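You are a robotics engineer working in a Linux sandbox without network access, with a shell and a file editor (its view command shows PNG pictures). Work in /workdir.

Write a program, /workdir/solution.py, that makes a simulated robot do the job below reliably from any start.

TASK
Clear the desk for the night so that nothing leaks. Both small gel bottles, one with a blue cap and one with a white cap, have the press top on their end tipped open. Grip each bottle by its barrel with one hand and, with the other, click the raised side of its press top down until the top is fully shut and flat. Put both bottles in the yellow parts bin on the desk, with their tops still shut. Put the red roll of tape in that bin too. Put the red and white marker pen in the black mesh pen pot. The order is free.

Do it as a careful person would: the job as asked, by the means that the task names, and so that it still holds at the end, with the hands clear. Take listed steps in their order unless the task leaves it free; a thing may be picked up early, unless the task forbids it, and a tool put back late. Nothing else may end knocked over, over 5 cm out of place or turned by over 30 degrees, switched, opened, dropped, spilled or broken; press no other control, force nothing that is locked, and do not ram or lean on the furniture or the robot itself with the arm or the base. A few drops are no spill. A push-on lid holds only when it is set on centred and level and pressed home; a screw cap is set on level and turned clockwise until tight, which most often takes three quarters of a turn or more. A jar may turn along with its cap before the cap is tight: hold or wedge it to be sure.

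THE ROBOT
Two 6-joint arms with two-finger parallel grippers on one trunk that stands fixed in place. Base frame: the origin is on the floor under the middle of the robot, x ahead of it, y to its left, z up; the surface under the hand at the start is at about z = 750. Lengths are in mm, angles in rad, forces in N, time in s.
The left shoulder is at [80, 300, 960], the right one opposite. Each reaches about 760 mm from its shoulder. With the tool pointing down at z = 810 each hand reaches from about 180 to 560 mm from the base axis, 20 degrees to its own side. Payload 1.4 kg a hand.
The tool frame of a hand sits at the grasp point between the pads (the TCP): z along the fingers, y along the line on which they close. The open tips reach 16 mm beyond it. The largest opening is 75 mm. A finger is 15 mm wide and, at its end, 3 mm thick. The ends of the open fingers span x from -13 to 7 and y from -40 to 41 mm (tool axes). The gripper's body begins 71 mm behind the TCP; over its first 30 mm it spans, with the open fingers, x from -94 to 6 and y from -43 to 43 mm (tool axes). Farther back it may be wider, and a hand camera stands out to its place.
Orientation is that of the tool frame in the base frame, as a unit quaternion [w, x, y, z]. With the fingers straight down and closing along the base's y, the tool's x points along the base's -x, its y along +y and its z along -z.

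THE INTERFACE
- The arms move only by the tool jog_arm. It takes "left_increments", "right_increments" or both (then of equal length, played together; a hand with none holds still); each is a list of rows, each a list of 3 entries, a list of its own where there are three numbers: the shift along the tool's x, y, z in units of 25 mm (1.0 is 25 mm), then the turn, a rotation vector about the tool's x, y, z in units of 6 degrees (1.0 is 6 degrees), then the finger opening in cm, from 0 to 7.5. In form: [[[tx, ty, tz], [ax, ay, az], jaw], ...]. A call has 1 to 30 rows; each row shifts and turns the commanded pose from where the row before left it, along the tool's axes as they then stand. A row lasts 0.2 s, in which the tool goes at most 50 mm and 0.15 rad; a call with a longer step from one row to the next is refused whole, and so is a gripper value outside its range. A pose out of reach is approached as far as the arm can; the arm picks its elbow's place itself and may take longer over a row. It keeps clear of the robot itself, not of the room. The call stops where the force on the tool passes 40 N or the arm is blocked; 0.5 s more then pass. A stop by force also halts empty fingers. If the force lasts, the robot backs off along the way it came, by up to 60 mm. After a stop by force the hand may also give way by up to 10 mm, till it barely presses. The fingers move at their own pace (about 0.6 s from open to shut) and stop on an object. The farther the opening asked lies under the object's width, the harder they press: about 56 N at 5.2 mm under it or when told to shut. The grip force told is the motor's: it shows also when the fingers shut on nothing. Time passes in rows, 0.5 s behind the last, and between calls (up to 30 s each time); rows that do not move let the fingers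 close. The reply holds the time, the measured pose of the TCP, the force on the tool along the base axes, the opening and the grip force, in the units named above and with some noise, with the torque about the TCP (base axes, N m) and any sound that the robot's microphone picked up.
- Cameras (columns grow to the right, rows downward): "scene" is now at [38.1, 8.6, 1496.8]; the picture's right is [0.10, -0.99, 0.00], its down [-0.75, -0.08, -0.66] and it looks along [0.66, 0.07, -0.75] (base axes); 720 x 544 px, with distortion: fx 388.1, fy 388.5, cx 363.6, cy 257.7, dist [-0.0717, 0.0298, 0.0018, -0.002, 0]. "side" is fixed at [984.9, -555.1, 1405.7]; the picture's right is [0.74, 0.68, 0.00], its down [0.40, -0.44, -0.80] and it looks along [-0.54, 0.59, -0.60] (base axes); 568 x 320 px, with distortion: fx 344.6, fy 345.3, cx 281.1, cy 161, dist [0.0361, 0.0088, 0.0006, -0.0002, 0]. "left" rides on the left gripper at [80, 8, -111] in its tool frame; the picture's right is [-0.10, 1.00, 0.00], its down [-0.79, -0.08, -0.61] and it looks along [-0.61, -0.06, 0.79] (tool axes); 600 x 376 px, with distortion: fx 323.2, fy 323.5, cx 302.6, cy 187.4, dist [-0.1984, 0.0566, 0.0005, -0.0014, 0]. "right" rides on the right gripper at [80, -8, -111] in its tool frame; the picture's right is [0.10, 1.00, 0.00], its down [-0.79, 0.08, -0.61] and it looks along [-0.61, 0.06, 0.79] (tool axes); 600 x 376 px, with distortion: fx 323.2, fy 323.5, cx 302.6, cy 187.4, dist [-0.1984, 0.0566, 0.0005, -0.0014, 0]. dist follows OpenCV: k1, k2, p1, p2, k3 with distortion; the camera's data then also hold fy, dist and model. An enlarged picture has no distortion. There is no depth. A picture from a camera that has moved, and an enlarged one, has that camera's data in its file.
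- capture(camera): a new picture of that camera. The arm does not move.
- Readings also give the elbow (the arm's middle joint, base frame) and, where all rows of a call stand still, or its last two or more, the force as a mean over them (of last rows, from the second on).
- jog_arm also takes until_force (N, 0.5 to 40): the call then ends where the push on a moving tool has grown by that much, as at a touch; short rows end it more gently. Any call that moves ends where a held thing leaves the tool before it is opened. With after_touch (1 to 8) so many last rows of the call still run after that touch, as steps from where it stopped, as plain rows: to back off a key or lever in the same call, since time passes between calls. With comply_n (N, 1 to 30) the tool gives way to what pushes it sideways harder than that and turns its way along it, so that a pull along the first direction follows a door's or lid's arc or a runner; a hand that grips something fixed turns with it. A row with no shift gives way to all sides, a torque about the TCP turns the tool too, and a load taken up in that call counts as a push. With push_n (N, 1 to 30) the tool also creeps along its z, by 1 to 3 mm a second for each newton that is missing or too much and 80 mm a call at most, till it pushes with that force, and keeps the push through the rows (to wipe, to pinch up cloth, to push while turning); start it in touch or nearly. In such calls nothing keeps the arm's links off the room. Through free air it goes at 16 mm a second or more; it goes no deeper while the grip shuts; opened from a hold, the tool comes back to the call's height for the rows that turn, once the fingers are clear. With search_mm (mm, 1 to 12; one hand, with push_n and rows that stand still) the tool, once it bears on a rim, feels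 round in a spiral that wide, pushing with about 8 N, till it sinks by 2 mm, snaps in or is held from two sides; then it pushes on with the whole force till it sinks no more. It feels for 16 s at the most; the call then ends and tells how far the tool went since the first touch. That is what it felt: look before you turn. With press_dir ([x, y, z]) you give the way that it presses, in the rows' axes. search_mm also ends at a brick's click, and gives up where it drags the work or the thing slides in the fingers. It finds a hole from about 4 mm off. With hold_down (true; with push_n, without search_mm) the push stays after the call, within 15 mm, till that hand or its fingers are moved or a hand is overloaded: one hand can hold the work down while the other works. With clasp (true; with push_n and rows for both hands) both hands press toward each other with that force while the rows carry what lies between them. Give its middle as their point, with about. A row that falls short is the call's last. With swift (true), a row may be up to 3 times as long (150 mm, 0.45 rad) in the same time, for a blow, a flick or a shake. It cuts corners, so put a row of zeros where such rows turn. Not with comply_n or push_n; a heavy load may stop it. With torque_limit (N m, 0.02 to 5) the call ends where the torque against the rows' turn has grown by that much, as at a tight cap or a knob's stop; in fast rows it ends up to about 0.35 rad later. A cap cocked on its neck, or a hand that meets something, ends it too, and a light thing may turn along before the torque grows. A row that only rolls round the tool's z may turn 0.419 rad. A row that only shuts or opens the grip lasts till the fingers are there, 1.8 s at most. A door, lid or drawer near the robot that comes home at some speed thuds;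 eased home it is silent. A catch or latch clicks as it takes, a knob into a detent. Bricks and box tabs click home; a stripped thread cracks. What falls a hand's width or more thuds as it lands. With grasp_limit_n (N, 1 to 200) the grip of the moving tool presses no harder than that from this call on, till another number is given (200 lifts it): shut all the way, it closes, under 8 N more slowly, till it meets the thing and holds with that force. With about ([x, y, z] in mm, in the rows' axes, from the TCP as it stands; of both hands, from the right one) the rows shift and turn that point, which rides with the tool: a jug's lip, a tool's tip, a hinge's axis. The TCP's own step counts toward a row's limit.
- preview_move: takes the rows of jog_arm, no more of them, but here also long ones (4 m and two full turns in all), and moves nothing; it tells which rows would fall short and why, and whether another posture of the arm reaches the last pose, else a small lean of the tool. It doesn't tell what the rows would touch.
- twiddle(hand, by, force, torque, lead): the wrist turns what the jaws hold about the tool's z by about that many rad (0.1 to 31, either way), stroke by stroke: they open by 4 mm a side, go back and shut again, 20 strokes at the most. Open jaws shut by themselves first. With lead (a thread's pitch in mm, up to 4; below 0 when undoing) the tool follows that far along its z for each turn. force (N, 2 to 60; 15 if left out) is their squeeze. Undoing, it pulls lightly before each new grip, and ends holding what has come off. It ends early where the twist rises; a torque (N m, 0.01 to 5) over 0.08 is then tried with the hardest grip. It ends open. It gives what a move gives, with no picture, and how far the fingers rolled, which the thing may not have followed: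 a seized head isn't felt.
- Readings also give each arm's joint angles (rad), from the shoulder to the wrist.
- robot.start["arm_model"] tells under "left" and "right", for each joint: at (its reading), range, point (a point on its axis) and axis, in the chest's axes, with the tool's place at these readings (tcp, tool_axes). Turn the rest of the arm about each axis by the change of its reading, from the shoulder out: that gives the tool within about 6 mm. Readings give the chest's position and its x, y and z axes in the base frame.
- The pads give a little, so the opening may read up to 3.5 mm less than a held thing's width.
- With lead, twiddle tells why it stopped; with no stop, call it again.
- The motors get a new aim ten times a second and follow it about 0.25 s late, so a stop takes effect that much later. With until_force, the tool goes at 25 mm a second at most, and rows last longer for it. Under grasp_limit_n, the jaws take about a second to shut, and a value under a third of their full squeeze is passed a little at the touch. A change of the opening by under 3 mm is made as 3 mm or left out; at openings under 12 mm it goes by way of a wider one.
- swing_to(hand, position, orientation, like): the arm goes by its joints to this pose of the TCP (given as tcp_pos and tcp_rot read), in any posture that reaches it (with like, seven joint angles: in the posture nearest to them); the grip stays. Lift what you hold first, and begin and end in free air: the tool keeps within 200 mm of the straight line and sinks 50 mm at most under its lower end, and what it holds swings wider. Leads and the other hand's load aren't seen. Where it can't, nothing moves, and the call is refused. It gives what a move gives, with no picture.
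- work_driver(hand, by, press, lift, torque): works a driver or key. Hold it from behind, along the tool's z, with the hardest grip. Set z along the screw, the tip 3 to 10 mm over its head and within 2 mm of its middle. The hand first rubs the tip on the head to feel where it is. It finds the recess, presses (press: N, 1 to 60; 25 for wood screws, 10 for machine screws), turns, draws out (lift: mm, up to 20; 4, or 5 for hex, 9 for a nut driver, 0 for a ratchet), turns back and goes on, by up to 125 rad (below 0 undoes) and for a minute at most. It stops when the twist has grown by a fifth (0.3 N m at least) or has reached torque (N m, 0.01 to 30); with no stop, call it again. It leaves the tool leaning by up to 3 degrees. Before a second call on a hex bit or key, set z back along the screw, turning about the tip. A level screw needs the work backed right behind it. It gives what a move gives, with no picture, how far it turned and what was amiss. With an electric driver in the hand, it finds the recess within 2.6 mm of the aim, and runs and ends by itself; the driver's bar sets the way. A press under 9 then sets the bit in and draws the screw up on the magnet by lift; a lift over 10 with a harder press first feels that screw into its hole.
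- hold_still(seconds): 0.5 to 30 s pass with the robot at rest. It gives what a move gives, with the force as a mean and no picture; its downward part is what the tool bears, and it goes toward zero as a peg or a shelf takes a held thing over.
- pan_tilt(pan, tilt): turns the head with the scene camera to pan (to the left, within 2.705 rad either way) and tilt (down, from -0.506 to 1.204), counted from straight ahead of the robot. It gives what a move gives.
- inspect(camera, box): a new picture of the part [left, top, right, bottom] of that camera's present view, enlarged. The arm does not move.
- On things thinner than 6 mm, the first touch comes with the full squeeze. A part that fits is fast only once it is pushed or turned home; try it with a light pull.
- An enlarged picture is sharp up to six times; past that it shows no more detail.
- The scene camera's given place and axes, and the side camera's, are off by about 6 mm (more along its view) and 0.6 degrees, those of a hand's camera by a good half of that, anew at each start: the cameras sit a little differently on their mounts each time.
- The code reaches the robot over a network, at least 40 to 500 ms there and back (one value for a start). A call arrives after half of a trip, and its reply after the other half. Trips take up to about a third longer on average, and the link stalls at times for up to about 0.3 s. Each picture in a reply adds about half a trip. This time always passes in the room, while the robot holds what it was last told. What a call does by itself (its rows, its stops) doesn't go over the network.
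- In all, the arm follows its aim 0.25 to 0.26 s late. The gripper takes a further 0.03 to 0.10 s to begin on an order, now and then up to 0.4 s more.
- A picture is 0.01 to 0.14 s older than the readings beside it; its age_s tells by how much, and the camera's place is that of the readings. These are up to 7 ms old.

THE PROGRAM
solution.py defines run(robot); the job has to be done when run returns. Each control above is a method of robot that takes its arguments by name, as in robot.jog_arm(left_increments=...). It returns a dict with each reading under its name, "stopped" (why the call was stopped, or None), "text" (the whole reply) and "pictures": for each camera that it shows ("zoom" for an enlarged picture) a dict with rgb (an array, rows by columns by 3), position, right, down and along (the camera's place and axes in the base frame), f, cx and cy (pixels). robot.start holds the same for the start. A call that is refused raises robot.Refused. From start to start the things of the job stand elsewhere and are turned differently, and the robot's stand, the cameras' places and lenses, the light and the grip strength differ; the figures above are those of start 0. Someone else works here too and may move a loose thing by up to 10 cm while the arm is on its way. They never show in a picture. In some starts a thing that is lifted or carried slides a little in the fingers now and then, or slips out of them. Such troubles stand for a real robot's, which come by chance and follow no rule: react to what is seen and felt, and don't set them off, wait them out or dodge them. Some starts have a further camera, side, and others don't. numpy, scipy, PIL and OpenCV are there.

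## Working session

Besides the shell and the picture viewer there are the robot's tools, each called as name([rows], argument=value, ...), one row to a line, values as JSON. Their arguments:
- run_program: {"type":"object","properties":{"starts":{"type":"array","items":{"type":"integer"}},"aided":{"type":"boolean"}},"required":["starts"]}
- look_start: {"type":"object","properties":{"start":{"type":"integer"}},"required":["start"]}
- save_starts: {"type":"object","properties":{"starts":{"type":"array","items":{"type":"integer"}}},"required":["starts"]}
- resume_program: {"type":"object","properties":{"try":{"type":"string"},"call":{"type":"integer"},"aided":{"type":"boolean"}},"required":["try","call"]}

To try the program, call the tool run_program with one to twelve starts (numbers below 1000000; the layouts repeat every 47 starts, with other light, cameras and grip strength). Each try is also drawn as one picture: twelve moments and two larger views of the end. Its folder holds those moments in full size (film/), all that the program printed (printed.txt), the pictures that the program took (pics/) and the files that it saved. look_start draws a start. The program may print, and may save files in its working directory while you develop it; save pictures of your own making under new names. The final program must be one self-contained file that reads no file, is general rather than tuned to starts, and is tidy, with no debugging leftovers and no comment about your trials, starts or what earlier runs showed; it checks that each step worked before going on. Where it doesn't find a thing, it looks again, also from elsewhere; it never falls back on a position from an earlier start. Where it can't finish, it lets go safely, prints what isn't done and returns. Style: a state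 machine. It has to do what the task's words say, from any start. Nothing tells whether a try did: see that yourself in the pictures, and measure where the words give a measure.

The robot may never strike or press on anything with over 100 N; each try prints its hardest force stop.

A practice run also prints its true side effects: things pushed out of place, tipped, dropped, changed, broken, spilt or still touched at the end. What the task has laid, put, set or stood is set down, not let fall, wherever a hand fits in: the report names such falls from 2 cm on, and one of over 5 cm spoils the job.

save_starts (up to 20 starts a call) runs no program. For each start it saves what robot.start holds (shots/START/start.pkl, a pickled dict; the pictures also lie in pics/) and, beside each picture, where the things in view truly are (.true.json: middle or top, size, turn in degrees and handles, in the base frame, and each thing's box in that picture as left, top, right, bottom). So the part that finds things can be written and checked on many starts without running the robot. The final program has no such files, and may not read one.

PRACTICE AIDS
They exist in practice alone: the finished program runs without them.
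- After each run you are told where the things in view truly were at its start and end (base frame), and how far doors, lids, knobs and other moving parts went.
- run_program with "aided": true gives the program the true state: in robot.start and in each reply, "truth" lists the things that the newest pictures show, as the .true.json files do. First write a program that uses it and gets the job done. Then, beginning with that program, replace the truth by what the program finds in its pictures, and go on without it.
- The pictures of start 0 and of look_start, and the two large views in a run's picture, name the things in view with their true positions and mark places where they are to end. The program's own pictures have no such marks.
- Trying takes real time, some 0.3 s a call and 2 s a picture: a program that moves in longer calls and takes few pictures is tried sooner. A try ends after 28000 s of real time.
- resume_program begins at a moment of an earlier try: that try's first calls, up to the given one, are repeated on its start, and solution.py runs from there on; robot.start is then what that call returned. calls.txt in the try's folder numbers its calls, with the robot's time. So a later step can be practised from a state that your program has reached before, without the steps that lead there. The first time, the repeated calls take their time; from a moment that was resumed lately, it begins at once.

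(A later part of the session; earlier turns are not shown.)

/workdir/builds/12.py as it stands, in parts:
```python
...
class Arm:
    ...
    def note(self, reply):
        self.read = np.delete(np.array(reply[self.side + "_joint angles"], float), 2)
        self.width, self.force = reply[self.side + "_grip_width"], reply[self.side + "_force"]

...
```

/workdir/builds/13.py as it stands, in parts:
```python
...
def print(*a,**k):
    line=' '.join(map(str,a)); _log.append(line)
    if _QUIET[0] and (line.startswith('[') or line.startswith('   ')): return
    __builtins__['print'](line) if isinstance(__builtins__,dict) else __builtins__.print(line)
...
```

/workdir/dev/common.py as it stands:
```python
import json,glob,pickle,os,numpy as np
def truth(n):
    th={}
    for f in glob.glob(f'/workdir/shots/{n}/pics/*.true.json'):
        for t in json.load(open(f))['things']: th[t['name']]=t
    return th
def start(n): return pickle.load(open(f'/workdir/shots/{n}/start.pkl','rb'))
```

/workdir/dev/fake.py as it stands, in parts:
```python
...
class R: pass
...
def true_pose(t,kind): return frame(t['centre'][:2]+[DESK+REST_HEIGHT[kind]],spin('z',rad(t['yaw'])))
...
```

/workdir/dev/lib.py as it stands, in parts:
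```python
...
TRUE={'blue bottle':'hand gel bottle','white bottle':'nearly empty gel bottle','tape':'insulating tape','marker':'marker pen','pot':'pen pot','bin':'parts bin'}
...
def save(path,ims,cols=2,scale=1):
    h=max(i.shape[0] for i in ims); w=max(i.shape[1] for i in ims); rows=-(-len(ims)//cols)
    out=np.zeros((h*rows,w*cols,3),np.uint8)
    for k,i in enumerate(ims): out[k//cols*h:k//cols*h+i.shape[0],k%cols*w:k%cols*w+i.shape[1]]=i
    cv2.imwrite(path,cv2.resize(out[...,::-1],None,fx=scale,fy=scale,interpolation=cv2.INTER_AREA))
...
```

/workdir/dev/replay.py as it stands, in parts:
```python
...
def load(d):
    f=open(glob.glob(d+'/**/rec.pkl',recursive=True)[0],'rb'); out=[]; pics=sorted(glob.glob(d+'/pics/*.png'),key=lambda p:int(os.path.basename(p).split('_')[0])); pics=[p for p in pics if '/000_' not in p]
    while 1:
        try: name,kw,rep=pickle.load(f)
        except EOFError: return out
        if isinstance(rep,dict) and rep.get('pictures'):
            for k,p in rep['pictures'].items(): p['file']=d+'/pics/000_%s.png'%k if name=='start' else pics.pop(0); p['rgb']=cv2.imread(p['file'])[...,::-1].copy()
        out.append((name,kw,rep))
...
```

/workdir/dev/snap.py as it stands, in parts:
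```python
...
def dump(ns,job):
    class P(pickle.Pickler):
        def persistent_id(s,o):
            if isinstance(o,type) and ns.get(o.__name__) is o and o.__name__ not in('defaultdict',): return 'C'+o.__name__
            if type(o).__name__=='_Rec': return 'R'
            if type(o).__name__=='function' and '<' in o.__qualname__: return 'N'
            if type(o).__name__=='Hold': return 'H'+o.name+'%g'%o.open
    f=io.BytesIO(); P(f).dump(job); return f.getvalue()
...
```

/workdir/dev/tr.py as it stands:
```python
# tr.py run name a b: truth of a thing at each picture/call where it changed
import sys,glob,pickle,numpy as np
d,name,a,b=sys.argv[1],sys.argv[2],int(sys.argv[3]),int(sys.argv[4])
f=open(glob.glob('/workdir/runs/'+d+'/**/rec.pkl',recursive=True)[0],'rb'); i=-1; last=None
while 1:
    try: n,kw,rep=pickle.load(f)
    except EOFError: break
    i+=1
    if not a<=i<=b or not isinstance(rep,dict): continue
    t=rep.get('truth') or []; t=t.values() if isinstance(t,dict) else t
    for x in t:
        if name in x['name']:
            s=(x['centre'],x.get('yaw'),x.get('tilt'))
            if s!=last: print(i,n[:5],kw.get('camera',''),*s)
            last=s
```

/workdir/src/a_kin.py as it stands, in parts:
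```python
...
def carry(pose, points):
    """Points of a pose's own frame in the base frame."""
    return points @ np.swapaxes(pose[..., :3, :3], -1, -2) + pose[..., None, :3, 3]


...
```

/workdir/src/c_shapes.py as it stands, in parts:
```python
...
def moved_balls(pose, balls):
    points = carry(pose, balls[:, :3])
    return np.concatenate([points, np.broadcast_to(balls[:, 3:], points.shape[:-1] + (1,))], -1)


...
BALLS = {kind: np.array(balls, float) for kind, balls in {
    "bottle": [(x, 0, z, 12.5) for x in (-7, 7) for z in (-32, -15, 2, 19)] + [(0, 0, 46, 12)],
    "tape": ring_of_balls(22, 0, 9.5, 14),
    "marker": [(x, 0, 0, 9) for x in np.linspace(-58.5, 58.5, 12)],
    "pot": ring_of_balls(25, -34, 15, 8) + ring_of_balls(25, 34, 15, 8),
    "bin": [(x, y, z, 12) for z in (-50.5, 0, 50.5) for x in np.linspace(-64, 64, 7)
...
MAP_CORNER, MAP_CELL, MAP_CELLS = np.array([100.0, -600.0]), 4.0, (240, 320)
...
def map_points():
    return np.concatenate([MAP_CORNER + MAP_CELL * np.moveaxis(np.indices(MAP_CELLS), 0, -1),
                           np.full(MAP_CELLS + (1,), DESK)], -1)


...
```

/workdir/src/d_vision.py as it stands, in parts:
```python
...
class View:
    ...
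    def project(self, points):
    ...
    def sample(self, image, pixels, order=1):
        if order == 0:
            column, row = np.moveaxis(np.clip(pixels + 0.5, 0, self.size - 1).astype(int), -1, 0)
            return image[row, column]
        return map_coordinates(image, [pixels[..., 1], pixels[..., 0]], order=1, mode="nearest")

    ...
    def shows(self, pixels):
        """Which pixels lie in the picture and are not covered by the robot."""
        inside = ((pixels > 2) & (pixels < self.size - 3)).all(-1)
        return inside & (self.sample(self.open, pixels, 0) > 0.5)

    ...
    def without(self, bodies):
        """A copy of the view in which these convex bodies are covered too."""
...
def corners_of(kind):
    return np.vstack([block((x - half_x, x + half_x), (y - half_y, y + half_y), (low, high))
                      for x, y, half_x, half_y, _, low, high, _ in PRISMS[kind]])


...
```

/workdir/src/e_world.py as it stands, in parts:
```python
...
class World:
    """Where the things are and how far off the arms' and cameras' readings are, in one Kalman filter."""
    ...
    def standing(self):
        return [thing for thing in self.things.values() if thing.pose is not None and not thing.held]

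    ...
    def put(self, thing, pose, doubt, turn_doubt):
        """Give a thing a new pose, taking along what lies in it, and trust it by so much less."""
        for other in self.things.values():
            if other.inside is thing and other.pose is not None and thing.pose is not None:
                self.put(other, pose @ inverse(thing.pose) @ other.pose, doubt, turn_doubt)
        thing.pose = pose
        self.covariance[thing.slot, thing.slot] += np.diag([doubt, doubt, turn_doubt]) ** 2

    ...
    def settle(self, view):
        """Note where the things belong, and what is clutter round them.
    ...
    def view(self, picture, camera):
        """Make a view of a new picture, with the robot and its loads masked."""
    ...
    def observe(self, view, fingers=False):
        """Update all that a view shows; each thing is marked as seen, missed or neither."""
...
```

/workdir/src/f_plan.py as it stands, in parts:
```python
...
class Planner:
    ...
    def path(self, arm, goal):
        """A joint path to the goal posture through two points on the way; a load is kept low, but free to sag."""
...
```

View /workdir/runs/036_start24/film.png

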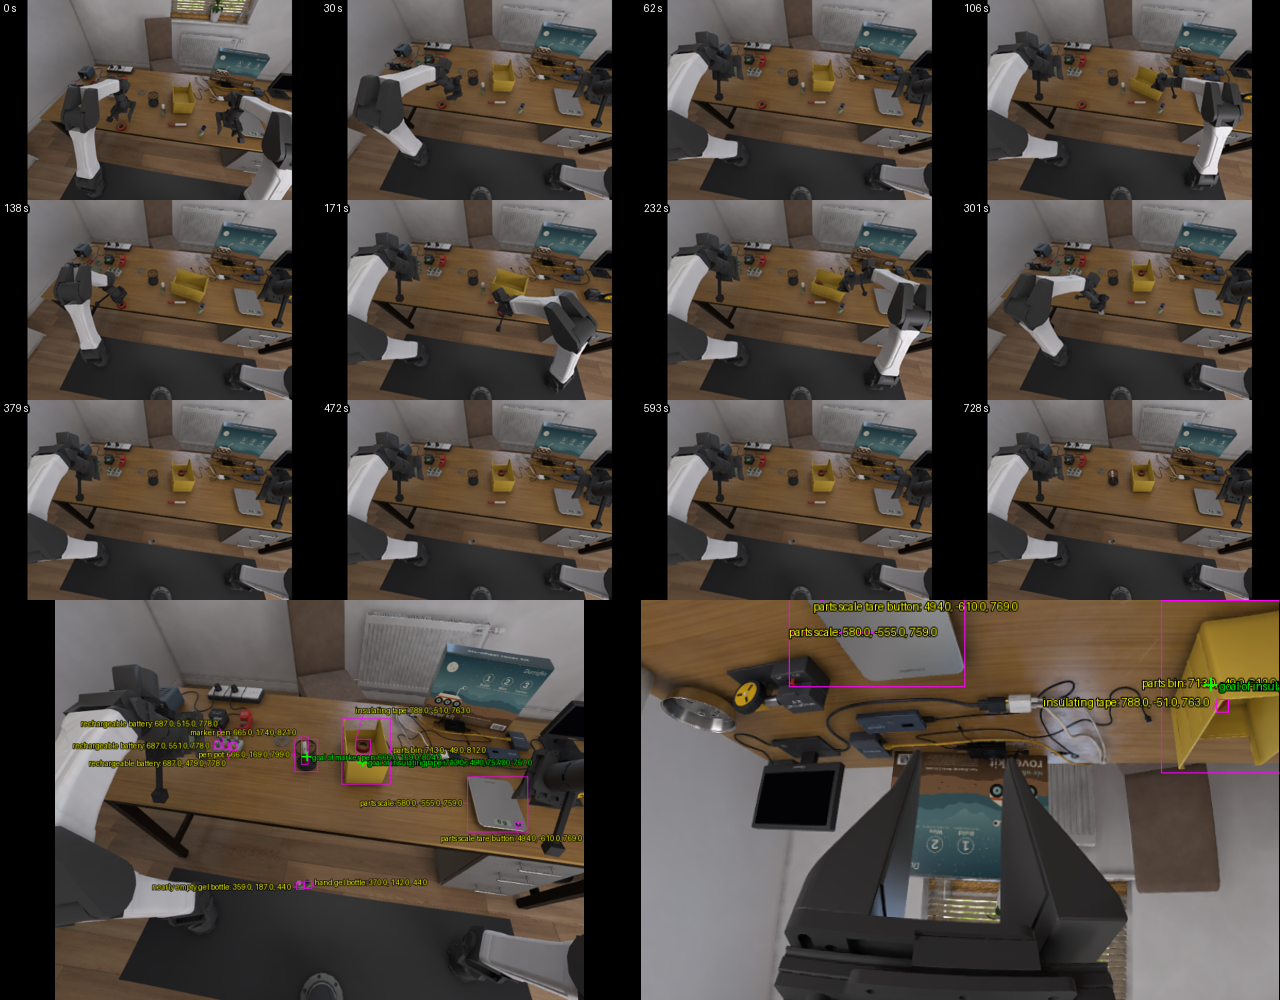

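View /workdir/runs/036_start19/film.png

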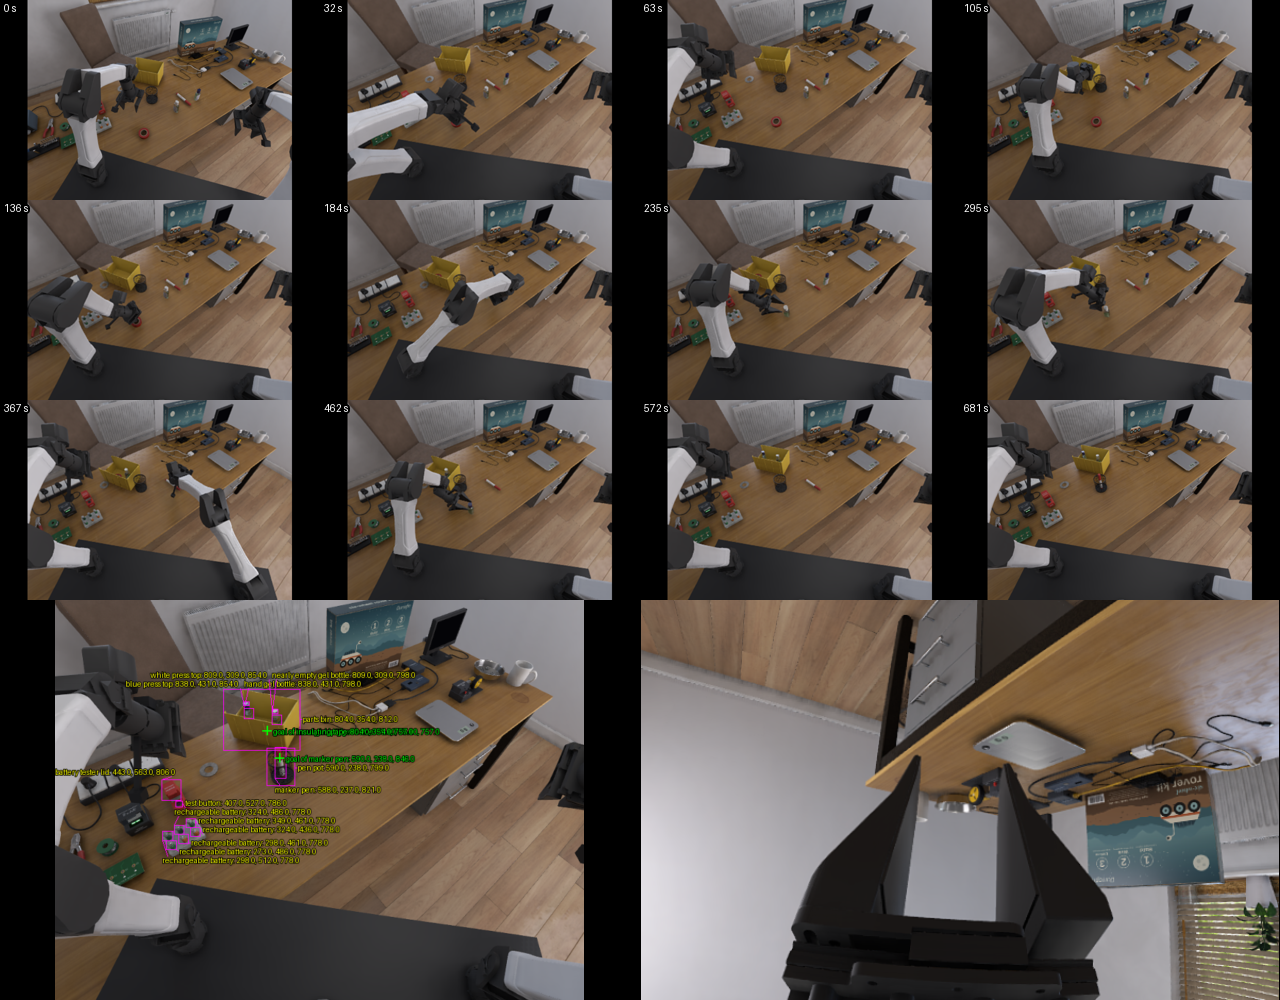

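```bash
cd /workdir; export OMP_NUM_THREADS=1; python3 dev/tr.py 036_start19 washer 0 400 | cut -c1-100 | head -20; python3 dev/tr.py 036_start19 "parts bin" 0 400 | cut -c1-100 | head -20; cat dev/top.py; cat dev/lib.py; cat dev/fake.py
```

```text
27 jog_a  [635.0, 494.0, 752.0] -45.0 0
39 jog_a  [580.0, 509.0, 752.0] -75.0 0
40 swing  [579.0, 509.0, 752.0] -75.0 0
0 start  [808.0, 345.0, 812.0] 178.0 0
37 jog_a  [808.0, 348.0, 812.0] 178.0 0
39 jog_a  [655.0, 394.0, 813.0] 163.0 0
43 jog_a  [655.0, 393.0, 813.0] 163.0 0
283 swing  [655.0, 393.0, 812.0] 163.0 0
284 swing  [655.0, 393.0, 813.0] 163.0 0
285 swing  [655.0, 393.0, 812.0] 163.0 0
307 jog_a  [656.0, 396.0, 813.0] 163.0 0
308 jog_a  [656.0, 397.0, 813.0] 163.0 0
309 jog_a  [804.0, 354.0, 812.0] 171.0 0
313 swing  [804.0, 354.0, 813.0] 171.0 0
314 jog_a  [804.0, 354.0, 812.0] 171.0 0
# top.py N.. : rectified top view of a start with the things, the known desk (green) and clutter (red)
exec(open('/workdir/dev/fake.py').read())
ims=[]
for n in map(int,sys.argv[1:]):
    w,P=setup(n); v=w.view(start(n)['pictures']['scene'],'scene')
    pts=map_points(); im=(v.sample(v.rgb,v.project(pts),0).clip(0,1)*255*1.4).clip(0,255).astype(np.uint8)
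    im=cv2.resize(im,None,fx=3,fy=3); big=lambda m:cv2.resize(m.astype(np.float32),None,fx=3,fy=3)
    im[np.abs(big(w.inland))<1.5]=(0,255,0); im[np.abs(big(w.clutter)-3)<1]=(255,0,0)
    for t in w.standing():
        for b in moved_balls(t.pose,BALLS[t.kind]): cv2.circle(im,tuple(int(c) for c in ((b[:2]-MAP_CORNER)/MAP_CELL*3)[::-1]),int(b[3]*.75),(0,255,255),1)
    ims.append(np.ascontiguousarray(im[::-1,::-1][60:690,90:780]))
save('view/m.png',ims,2)
import sys,time,pickle,glob,os; sys.path.insert(0,'/workdir/dev')
for f in sorted(glob.glob('/workdir/src/*.py')): exec(compile(open(f).read(),f,'exec'))
np.set_printoptions(precision=1,suppress=True,linewidth=220); rad=np.radians
TRUE={'blue bottle':'hand gel bottle','white bottle':'nearly empty gel bottle','tape':'insulating tape','marker':'marker pen','pot':'pen pot','bin':'parts bin'}
def TH(t): return t if isinstance(t,dict) else {x['name']:x for x in t}
def draw(view,w,extra=()):
    im=(view.rgb.clip(0,1)*255).astype(np.uint8); im[view.open<.5]=im[view.open<.5]//2+np.array([0,0,60],np.uint8)
    for t in w.standing():
        if view.depth(t.pose[:3,3])<40: continue
        sp,n,c=outline(view,t.parts_at(t.pose),t.pose)
        for u,v in view.project(carry(t.pose,sp)):
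            if abs(u)<3000 and abs(v)<3000: cv2.circle(im,(int(u+.5),int(v+.5)),1,(0,255,0) if t.seen else (255,0,255),-1)
    for parts,pose in extra:
        sp,n,c=outline(view,parts,pose)
        for u,v in view.project(carry(pose,sp)): cv2.circle(im,(int(u+.5),int(v+.5)),1,(0,255,255),-1)
    return im
def save(path,ims,cols=2,scale=1):
    h=max(i.shape[0] for i in ims); w=max(i.shape[1] for i in ims); rows=-(-len(ims)//cols)
    out=np.zeros((h*rows,w*cols,3),np.uint8)
    for k,i in enumerate(ims): out[k//cols*h:k//cols*h+i.shape[0],k%cols*w:k%cols*w+i.shape[1]]=i
    cv2.imwrite(path,cv2.resize(out[...,::-1],None,fx=scale,fy=scale,interpolation=cv2.INTER_AREA))
def scatter(sets,xr,yr,title='',size=(400,300)):
    im=np.full((size[1],size[0],3),255,np.uint8); P=lambda x,y:(int((x-xr[0])/(xr[1]-xr[0])*size[0]),int((yr[1]-y)/(yr[1]-yr[0])*size[1]))
    for x in np.linspace(*xr,9): cv2.line(im,P(x,yr[0]),P(x,yr[1]),(120,120,120) if x==0 else (225,225,225)); cv2.putText(im,'%g'%x,P(x,yr[0]+.01*(yr[1]-yr[0])),0,.33,(0,0,0))
    for y in np.linspace(*yr,9): cv2.line(im,P(xr[0],y),P(xr[1],y),(120,120,120) if y==0 else (225,225,225)); cv2.putText(im,'%g'%y,P(xr[0],y),0,.33,(0,0,0))
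    for k,(xs,ys) in enumerate(sets):
        for x,y in zip(xs,ys): cv2.circle(im,P(np.clip(x,*xr),np.clip(y,*yr)),2,[(220,0,0),(0,0,220),(0,150,0),(200,120,0),(150,0,150),(0,0,0)][k%6],-1)
    cv2.putText(im,title,(60,14),0,.45,(0,0,0)); return im
exec(open('/workdir/dev/lib.py').read())
from common import truth,start
class R: pass
PARKQ={s:joints_for(s,frame([380,400*SIDE[s],1060],pointing(rad(15)*SIDE[s],rad(35)))) for s in SIDE}
def true_pose(t,kind): return frame(t['centre'][:2]+[DESK+REST_HEIGHT[kind]],spin('z',rad(t['yaw'])))
def setup(n):
    r=R(); r.start=start(n); w=World(r); tr=truth(n)
    for k,t in w.things.items(): t.pose=true_pose(tr[TRUE[k]],t.kind); t.home=t.pose
    w.settle(w.view(r.start['pictures']['scene'],'scene'))
    for s,a in w.arms.items(): a.read=PARKQ[s]
    return w,Planner(w)
def reachable(side):
    def wish(pose):
        d=shoulder(side)[:2]-pose[:,:2,3]; D=np.linalg.norm(d,axis=1); psi=np.arccos(np.clip((-pose[:,:2,1]*d).sum(1)/D,-1,1))
        return 1.5*np.maximum(D-np.interp(psi,[.5,1.05,1.5],[660,620,585]),0)
    return wish

def restore(n,i):
    import pickle
    log,states=pickle.load(open('/workdir/dev/states/%d.pkl'%n,'rb')); w,P=setup(n)
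    if not isinstance(i,int): i=[k for k,l in enumerate(log) if i(l)][0]
    for k,(pose,ins,shut,h,stops) in states[i].items():
        t=w.things[k]; t.pose,t.inside,t.shut,t.handled,t.stops=pose,ins and w.things[ins],shut,h,stops
    return w,P,Strategy(w,P),log
```

```bash
cd /workdir; export OMP_NUM_THREADS=1; cat dev/replay.py; sed -n 1,128p src/d_vision.py; grep -n -B1 -A22 "^MAP_" src/*.py | cut -d- -f3- | cut -c1-130 | head -50
```

```text
# replay a recorded try offline: python3 dev/replay.py runs/NNN_startS [own]  (own: use the try's own source)
import sys,pickle,glob,os,numpy as np,cv2
def load(d):
    f=open(glob.glob(d+'/**/rec.pkl',recursive=True)[0],'rb'); out=[]; pics=sorted(glob.glob(d+'/pics/*.png'),key=lambda p:int(os.path.basename(p).split('_')[0])); pics=[p for p in pics if '/000_' not in p]
    while 1:
        try: name,kw,rep=pickle.load(f)
        except EOFError: return out
        if isinstance(rep,dict) and rep.get('pictures'):
            for k,p in rep['pictures'].items(): p['file']=d+'/pics/000_%s.png'%k if name=='start' else pics.pop(0); p['rgb']=cv2.imread(p['file'])[...,::-1].copy()
        out.append((name,kw,rep))
class End(BaseException): pass
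class Replay:
    replay=1
    class Refused(Exception): pass
    def __init__(s,d,upto=10**9): s.log=load(d); s.start=s.log[0][2]; s.i=0; s.upto=upto
    def __getattr__(s,name):
        def call(**kw):
            s.i+=1
            if s.i>=len(s.log) or s.i>s.upto: raise End('end at %d'%s.i)
            n,k,rep=s.log[s.i]
            if n!=name: raise End('diverged at %d: %s, was %s'%(s.i,name,n))
            if isinstance(rep,str): raise s.Refused(rep)
            return rep
        return call
def replay(d,upto=10**9,src=None,pre=None):
    """returns (namespace, job)"""
    ns={}
    if src: exec(compile(open(src).read(),src,'exec'),ns)
    else:
        for f in sorted(glob.glob('/workdir/src/*.py'))+['/workdir/dev/hook.py']: exec(compile(open(f).read(),f,'exec'),ns)
    init=ns['Job'].__init__
    def keep(self,r): init(self,r); ns['job']=self
    ns['Job'].__init__=keep
    if pre: pre(ns)
    try: ns['run'](Replay(d,upto))
    except End as e: print(e)
    return ns,ns['job']
if __name__=='__main__': replay(sys.argv[1],src=sys.argv[2] if len(sys.argv)>2 else None)

# ------------------------------------------------------------------- vision

WOOD_TINT = np.array([1.31, 1.0, 0.67])


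def ramp(x, zero, one):
    return np.clip((x - zero) / (one - zero), 0, 1)


class View:
    """A picture with its lens, the camera pose as read, and soft colour maps."""

    def __init__(self, picture, camera, joints=None):
        self.camera, self.joints = camera, joints
        self.rgb = cv2.GaussianBlur(picture["rgb"].astype(np.float32) / 255, (0, 0), 0.8) + 0.004
        axes = np.stack([picture["right"], picture["down"], picture["along"]], 1)
        self.read = frame(picture["position"], Rotation.from_matrix(axes).as_matrix())
        self.pose = self.read
        self.focal = np.array([picture["f"], picture.get("fy", picture["f"])])
        self.centre = np.array([picture["cx"], picture["cy"]])
        self.distortion = picture.get("dist")
        self.size = np.array(self.rgb.shape[1::-1])
        self.open = np.ones(self.rgb.shape[:2], np.float32)
        self.channels = self.colours = self.slopes = None

    def wood_tints(self, points):
        """The colours, relative to their green, of those points of the desk that show its wood."""
        pixels = self.project(points)
        colours = self.sample(self.rgb, pixels[self.shows(pixels) & (self.depth(points) > 50)], 0)
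        tints = colours / colours[:, 1:2]
        return tints[(np.abs(np.log(tints / WOOD_TINT)) < 0.25).all(1) & (colours[:, 1] > 0.15)]

    def sort_colours(self, wood_tint):
        """Undo the colour cast by which the wood has this tint, and map the colours of the things."""
        smooth = self.rgb * (WOOD_TINT / wood_tint).astype(np.float32)
        red, green, blue = self.channels = cv2.split(smooth)
        hsv = cv2.cvtColor(smooth, cv2.COLOR_RGB2HSV)
        hue, sat, val = (hsv[..., 0] + 60) % 360 - 60, hsv[..., 1], hsv[..., 2]
        wood = ramp(hue, 10, 17) * ramp(hue, 50, 42) * ramp(sat, 0.14, 0.24) * ramp(val, 0.08, 0.13)
        wood_red, wood_green, wood_blue, wood_sat = (np.average(image, weights=wood + 1e-6)
                                                     for image in (red, green, blue, sat))
        greener, bluer = np.log(green / red * wood_red / wood_green), np.log(blue / green * wood_green / wood_blue)
        self.colours = {
            "wood": wood,
            "red": ramp(hue, 20, 10) * ramp(hue, -40, -25) * ramp(sat, 0.25, 0.42) * ramp(val, 0.08, 0.14),
            "yellow": ramp(sat * hue / 60, 0.34, 0.46) * ramp(hue, 33, 38) * ramp(hue, 70, 60) * ramp(val, 0.1, 0.16),
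            "blue": ramp(blue / green, 0.92, 1.2) * ramp(red / blue, 1.7, 1.3) * ramp(green, 0.45, 0.3),
            "white": ramp(sat, 0.36, 0.2) * ramp(val, 0.22, 0.32),
            "pale": np.maximum(ramp(sat / wood_sat, 0.85, 0.6), ramp(hue, 50, 65)),
            "dark": ramp(sat, 0.45, 0.25) * ramp(val, 0.36, 0.26),
            "mesh": ramp(val * sat / (wood_red - wood_blue + 1e-3), 0.72, 0.22) * ramp(val, 0.42, 0.3),
            "front label": ramp(greener - 0.45 * bluer, 0.14, 0.26),
            "back label": ramp(bluer - greener, 0.03, 0.17) * ramp(greener, -0.05, 0.05),
        }

    def depth(self, points):
        return (points - self.pose[:3, 3]) @ self.pose[:3, 2]

    def project(self, points):
        d = (points - self.pose[:3, 3]) @ self.pose[:3, :3]
        z = np.maximum(d[..., 2], 1.0)
        x, y = d[..., 0] / z, d[..., 1] / z
        if self.distortion is not None:
            k1, k2, p1, p2, k3 = self.distortion
            r2 = np.minimum(x * x + y * y, 2.0)
            k = 1 + r2 * (k1 + r2 * (k2 + r2 * k3))
            x, y = x * k + 2 * p1 * x * y + p2 * (r2 + 2 * x * x), y * k + p1 * (r2 + 2 * y * y) + 2 * p2 * x * y
        return np.stack([x, y], -1) * self.focal + self.centre

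    def sample(self, image, pixels, order=1):
        if order == 0:
            column, row = np.moveaxis(np.clip(pixels + 0.5, 0, self.size - 1).astype(int), -1, 0)
            return image[row, column]
        return map_coordinates(image, [pixels[..., 1], pixels[..., 0]], order=1, mode="nearest")

    def scale(self, point):
        """Pixels to the millimetre at a point."""
        return self.focal[0] / max(self.depth(point), 50.0)

    def shows(self, pixels):
        """Which pixels lie in the picture and are not covered by the robot."""
        inside = ((pixels > 2) & (pixels < self.size - 3)).all(-1)
        return inside & (self.sample(self.open, pixels, 0) > 0.5)

    def cover(self, points):
        """Mark the outline of a convex body as covered."""
        points = points[self.depth(points) > 15]
        if len(points) > 2:
            pixels = np.clip(self.project(points), -4000, 4000).astype(np.int32)
            cv2.fillConvexPoly(self.open, cv2.convexHull(pixels), 0.0)

    def without(self, bodies):
        """A copy of the view in which these convex bodies are covered too."""
        view = copy.copy(self)
        view.open = self.open.copy()
        for points in bodies:
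            view.cover(points)
        return view


def discs(*rings, count=32):
    return np.array([ball[:3] for radius, z in rings for ball in ring_of_balls(radius, z, 0, count)])


def rod(*rings):
    return discs(*rings)[:, [2, 0, 1]]


def block(xs, ys, zs):
    return np.array([[x, y, z] for x in xs for y in ys for z in zs], float)


def corners_of(kind):
    return np.vstack([block((x - half_x, x + half_x), (y - half_y, y + half_y), (low, high))
                      for x, y, half_x, half_y, _, low, high, _ in PRISMS[kind]])


def bin_wall(bottom, top):
    return np.vstack([block(*bottom, [-62.5]), block(*top)])


def label(side, half_angle, low, high):
    """Points of a label on the oval barrel, and their outward normals."""
    _, angle, z = block([0], np.radians(np.linspace(-half_angle, half_angle, 13)), np.linspace(low, high, 8)).T
    points = np.c_[19 * np.sin(angle), 12.5 * side * np.cos(angle), z]
    return points, unit(points / [19 ** 2, 12.5 ** 2, np.inf])

CLUTTER_HEIGHT = 55.0

ROOMY = 30.0


def trunk_gap(balls):
    """Clearance of each ball of a flat list from the robot's base plate and the columns on it."""
    gap = np.full(len(balls), ROOMY)
    near = np.flatnonzero(balls[:, 0] - balls[:, 3] < 220)
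    gap[near] = np.min([prism_distance(balls[near], prism) for prism in TRUNK], 0) - balls[near, 3]
    return np.where(balls[:, 3] < 45, gap, ROOMY)


def map_cells(points):
    cells = np.rint((points[..., :2] - MAP_CORNER) / MAP_CELL).astype(int)
    return np.clip(cells[..., 0], 0, MAP_CELLS[0] - 1), np.clip(cells[..., 1], 0, MAP_CELLS[1] - 1)


def map_points():
    return np.concatenate([MAP_CORNER + MAP_CELL * np.moveaxis(np.indices(MAP_CELLS), 0, -1),
                           np.full(MAP_CELLS + (1,), DESK)], -1)


def map_distance(cells):
```

```bash
cd /workdir; export OMP_NUM_THREADS=1; grep -n "MAP_CELL.*=" src/*.py; cat > dev/ov.py <<'E'
# collect the overview picture used by settle() of every recorded run -> dev/ov.pkl
import sys,glob,pickle,re; sys.path.insert(0,'/workdir/dev')
from replay import load
out={}
for d in sorted(glob.glob('/workdir/runs/0*_start*')):
    if not glob.glob(d+'/rec.pkl'): continue
    try: log=load(d)
    except Exception as e: continue
    if log[0][2].get('clock',0)>1: continue
    last=None; k=0; box=None
    for name,kw,rep in log:
        if not isinstance(rep,dict): continue
        if 'left_joint angles' in rep: last=rep
        if name=='inspect' and kw['camera']=='scene':
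            box=box or kw['box']
            if max(abs(a-b) for a,b in zip(box,kw['box']))<25:
                k+=1
                if k==2: out[d.split('/')[-1]]=(log[0][2],last,rep['pictures']['zoom']); break
pickle.dump(out,open('/workdir/dev/ov.pkl','wb'))
print(len(out),sorted({int(k.split('start')[1]) for k in out}))
E
python3 dev/ov.py; cat dev/common.py | head -20
```

```text
src/c_shapes.py:87:MAP_CORNER, MAP_CELL, MAP_CELLS = np.array([100.0, -600.0]), 4.0, (240, 320)
38 [1, 4, 5, 6, 7, 8, 9, 10, 11, 12, 13, 14, 15, 16, 17, 18, 19, 20, 21, 22, 23, 24, 33, 35, 41, 43, 44, 45]
import json,glob,pickle,os,numpy as np
def truth(n):
    th={}
    for f in glob.glob(f'/workdir/shots/{n}/pics/*.true.json'):
        for t in json.load(open(f))['things']: th[t['name']]=t
    return th
def start(n): return pickle.load(open(f'/workdir/shots/{n}/start.pkl','rb'))[ WARN:0@15.106] global loadsave.cpp:275 findDecoder imread_('/workdir/runs/023_start8/pics/000_zoom.png'): can't open/read file: check file path/integrity
[ WARN:0@15.108] global loadsave.cpp:275 findDecoder imread_('/workdir/runs/024_start8/pics/000_zoom.png'): can't open/read file: check file path/integrity
```

```bash
cd /workdir; export OMP_NUM_THREADS=1; cat > dev/ovlib.py <<'E'
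exec(open('/workdir/dev/fake.py').read())
OV=pickle.load(open('/workdir/dev/ov.pkl','rb'))
def ov_world(k):
    st,last,pic=OV[k]; r=R(); r.start=st; w=World(r); tr=truth(int(k.split('start')[1]))
    for a in w.arms.values(): a.note(last)
    for n,t in w.things.items(): t.pose=true_pose(tr[TRUE[n]],t.kind); w.put(t,t.pose,1,.01)
    v=w.view(pic,'scene'); w.observe(v); return w,v,tr
def st_world(n):
    r=R(); r.start=start(n); w=World(r); tr=truth(n)
    for k,t in w.things.items(): t.pose=true_pose(tr[TRUE[k]],t.kind); w.put(t,t.pose,1,.01)
    v=w.view(r.start['pictures']['scene'],'scene'); w.observe(v); return w,v,tr
def topview(w,v,k=2):
    pts=map_points(); im=(v.sample(v.rgb,v.project(pts),0).clip(0,1)*255*1.4).clip(0,255).astype(np.uint8)
    im=cv2.resize(im,None,fx=k,fy=k); big=lambda m:cv2.resize(m.astype(np.float32),None,fx=k,fy=k)
    im[np.abs(big(w.inland))<1.5]=(0,255,0); im[np.abs(big(w.clutter)-3)<1]=(255,0,0)
    for t in w.standing():
        for b in moved_balls(t.pose,BALLS[t.kind]): cv2.circle(im,tuple(int(c) for c in ((b[:2]-MAP_CORNER)/MAP_CELL*k)[::-1]),int(b[3]*k/4),(0,255,255),1)
    return np.ascontiguousarray(im[::-1,::-1][20*k:235*k,20*k:250*k])
E
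python3 - <<'E'
exec(open('/workdir/dev/ovlib.py').read())
ims=[]
for k in ['036_start24','036_start19','036_start21','036_start18','036_start43','036_start16']:
    w,v,tr=ov_world(k); w.settle(v); ims.append(topview(w,v))
save('view/m.png',ims,3)
# desk frames from the rack
for n in range(47):
    tr=truth(n); t=tr.get('battery rack')
    if t:
        a=rad(t['yaw']+90); nrm=np.array([np.cos(a),np.sin(a)]); al=np.array([-nrm[1],nrm[0]])
        e=nrm@t['centre'][:2]-320
        print(n,int(t['yaw']+90),int(e),int(al@t['centre'][:2]),'min thing %d'%min(nrm@tr[x]['centre'][:2]-e for x in TRUE.values()),end=' | ')
E
```

```text
0 0 385 415 min thing 75 | 1 45 234 65 min thing 165 | 2 45 284 14 min thing 30 | 3 45 234 65 min thing 68 | 4 45 234 65 min thing 161 | 5 45 285 65 min thing 39 | 6 45 235 14 min thing 205 | 7 45 184 15 min thing 36 | 8 45 234 65 min thing 49 | 9 45 234 65 min thing 32 | 10 45 285 65 min thing 35 | 11 45 234 65 min thing 37 | 12 45 235 14 min thing 20 | 13 45 235 115 min thing 204 | 14 45 234 65 min thing 82 | 15 45 184 114 min thing 228 | 16 0 185 415 min thing 176 | 17 45 284 14 min thing 85 | 18 0 235 365 min thing 82 | 19 45 235 115 min thing 146 | 20 45 135 65 min thing 161 | 21 45 234 65 min thing 37 | 22 45 284 115 min thing 54 | 23 45 284 14 min thing 39 | 24 0 385 515 min thing 31 | 25 45 285 65 min thing 55 | 26 45 234 65 min thing 43 | 27 45 235 115 min thing 83 | 28 45 284 115 min thing 46 | 29 45 235 14 min thing 48 | 30 45 284 115 min thing 106 | 31 45 184 114 min thing 182 | 32 45 285 65 min thing 25 | 33 45 235 115 min thing 106 | 34 0 385 415 min thing 35 | 35 45 184 15 min thing 49 | 36 45 234 65 min thing 32 | 37 0 285 315 min thing 75 | 38 45 285 65 min thing 25 | 39 45 184 15 min thing 166 | 40 45 234 65 min thing 61 | 41 45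 284 14 min thing 34 | 42 45 285 65 min thing 89 | 43 45 184 15 min thing 187 | 44 45 235 14 min thing 59 | 45 45 235 14 min thing 170 | 46 45 234 65 min thing 152 | 
```

View /workdir/view/m.png

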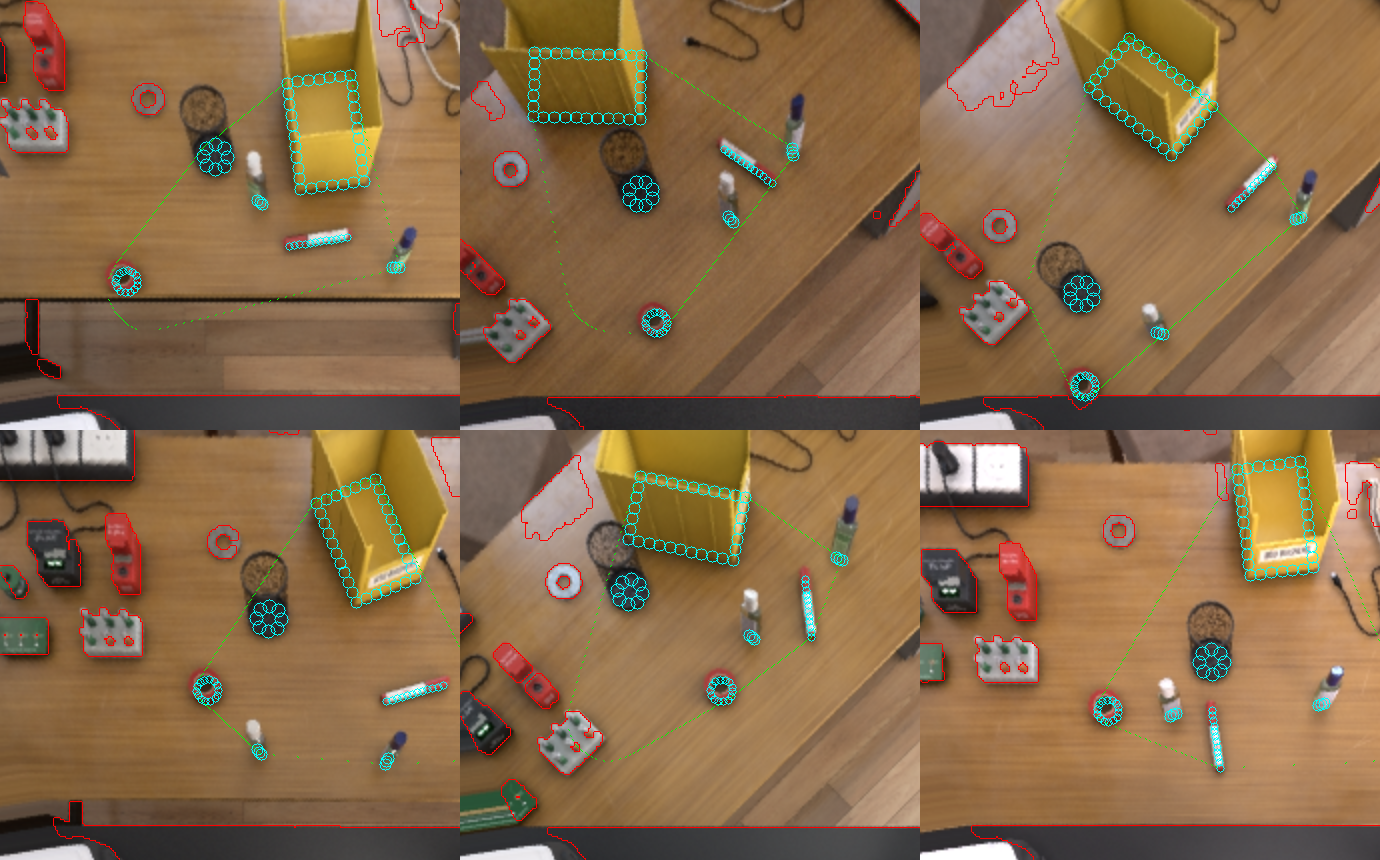

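```bash
cd /workdir; export OMP_NUM_THREADS=1; cat > dev/edge1.py <<'E'
exec(open('/workdir/dev/ovlib.py').read())
D=[]
for k in list(OV)+list(range(47)):
    w,v,tr=ov_world(k) if isinstance(k,str) else st_world(k)
    rest=v.without([carry(t.pose,1.15*corners_of(t.kind)) for t in w.standing()]); px=v.project(map_points())
    rgb=np.stack([v.sample(c,px) for c in v.channels],-1)
    t=tr['battery rack']; a=rad(t['yaw']+90); nrm=np.array([np.cos(a),np.sin(a)])
    feet=np.vstack([moved_balls(t_.pose,BALLS[t_.kind]) for t_ in w.standing()])[:,:2]
    D.append((k,rgb.astype(np.float32),rest.shows(px),v.sample(v.colours['wood'],px).astype(np.float32),feet,a,nrm@t['centre'][:2]-320))
pickle.dump(D,open('/workdir/dev/edge.pkl','wb'))
E
time python3 dev/edge1.py
cat > dev/edge2.py <<'E'
exec(open('/workdir/dev/lib.py').read())
D=pickle.load(open('/workdir/dev/edge.pkl','rb')); P=map_points()[...,:2]
A=rad(np.arange(-80,81,1.))
def scores(f,ok,feet,cap):
    f=cv2.GaussianBlur(f,(0,0),1.0); ok=cv2.erode(ok.astype(np.uint8),np.ones((5,5)))>0
    ok&=np.linalg.norm(P-[440,0],axis=-1)<420
    g=np.stack(np.gradient(f),-1)[ok]; p=P[ok]; S=np.zeros((len(A),200))
    for i,a in enumerate(A):
        n=np.array([np.cos(a),np.sin(a)]); b=np.clip(p@n/4,0,199).round().astype(int)
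        S[i]=np.bincount(b,np.clip(g@n,-cap,cap),200)/np.maximum(np.bincount(b,minlength=200),100)
        S[i,int((feet@n).min()/4)+1:]=0; S[i,0]=0
    return S
for name,F,cap in [('R/B',lambda c:np.log(c[...,0]/c[...,2]),.03),('G/B',lambda c:np.log(c[...,1]/c[...,2]),.03),('G2/RB',lambda c:np.log(c[...,1]**2/c[...,2]/c[...,0]),.02)]:
    T=[];Fa=[]
    for k,rgb,ok,wood,feet,a,e in D:
        S=scores(F(rgb),ok,feet,cap)/cap; d=np.arange(200)*4
        true=(np.abs(A-a)<rad(2.1))[:,None]&(np.abs(d-e)<=14)
        foot=np.array([np.cos(a),np.sin(a)]); 
        # lines that cut over 40 mm into the desk near the middle
        m=np.array([440,0.]); m=m+foot*(e+40-foot@m); cut=(np.c_[np.cos(A),np.sin(A)]@m)[:,None]<d
        cut&=(np.abs(A-a)<rad(15))[:,None]
        T.append(S[true].max()); Fa.append(S[cut].max() if cut.any() else 0)
    T,Fa=np.array(T),np.array(Fa)
    print(name,'ov true',np.sort(T[:38])[:8].round(2).tolist(),'false',np.sort(Fa[:38])[-5:].round(2).tolist(),'| st true',np.sort(T[38:])[:8].round(2).tolist(),'false',np.sort(Fa[38:])[-5:].round(2).tolist())
    print([D[i][0] for i in np.argsort(T)[:8]])
E
time python3 dev/edge2.py
```

```text
R/B ov true [0.82, 0.85, 0.85, 0.85, 0.85, 0.85, 0.86, 0.86] false [0.32, 0.32, 0.32, 0.33, 0.35] | st true [0.76, 0.81, 0.81, 0.81, 0.82, 0.82, 0.84, 0.84] false [0.3, 0.3, 0.32, 0.33, 0.35]
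[20, 43, 35, 7, 39, '036_start20', 31, 11]
G/B ov true [0.84, 0.85, 0.85, 0.85, 0.85, 0.86, 0.86, 0.86] false [0.29, 0.29, 0.3, 0.3, 0.31] | st true [0.77, 0.78, 0.8, 0.8, 0.8, 0.83, 0.83, 0.83] false [0.28, 0.28, 0.3, 0.3, 0.31]
[20, 43, 35, 7, 39, 6, 8, 12]
G2/RB ov true [0.84, 0.85, 0.85, 0.85, 0.85, 0.85, 0.85, 0.85] false [0.28, 0.29, 0.29, 0.31, 0.31] | st true [0.82, 0.82, 0.82, 0.83, 0.83, 0.83, 0.83, 0.84] false [0.29, 0.29, 0.29, 0.31, 0.33]
[7, 35, 43, 12, 39, 20, 8, 1]
real	1m31.196s
user	1m29.120s
sys	0m2.064s

real	0m13.886s
user	0m13.269s
sys	0m0.588s
```

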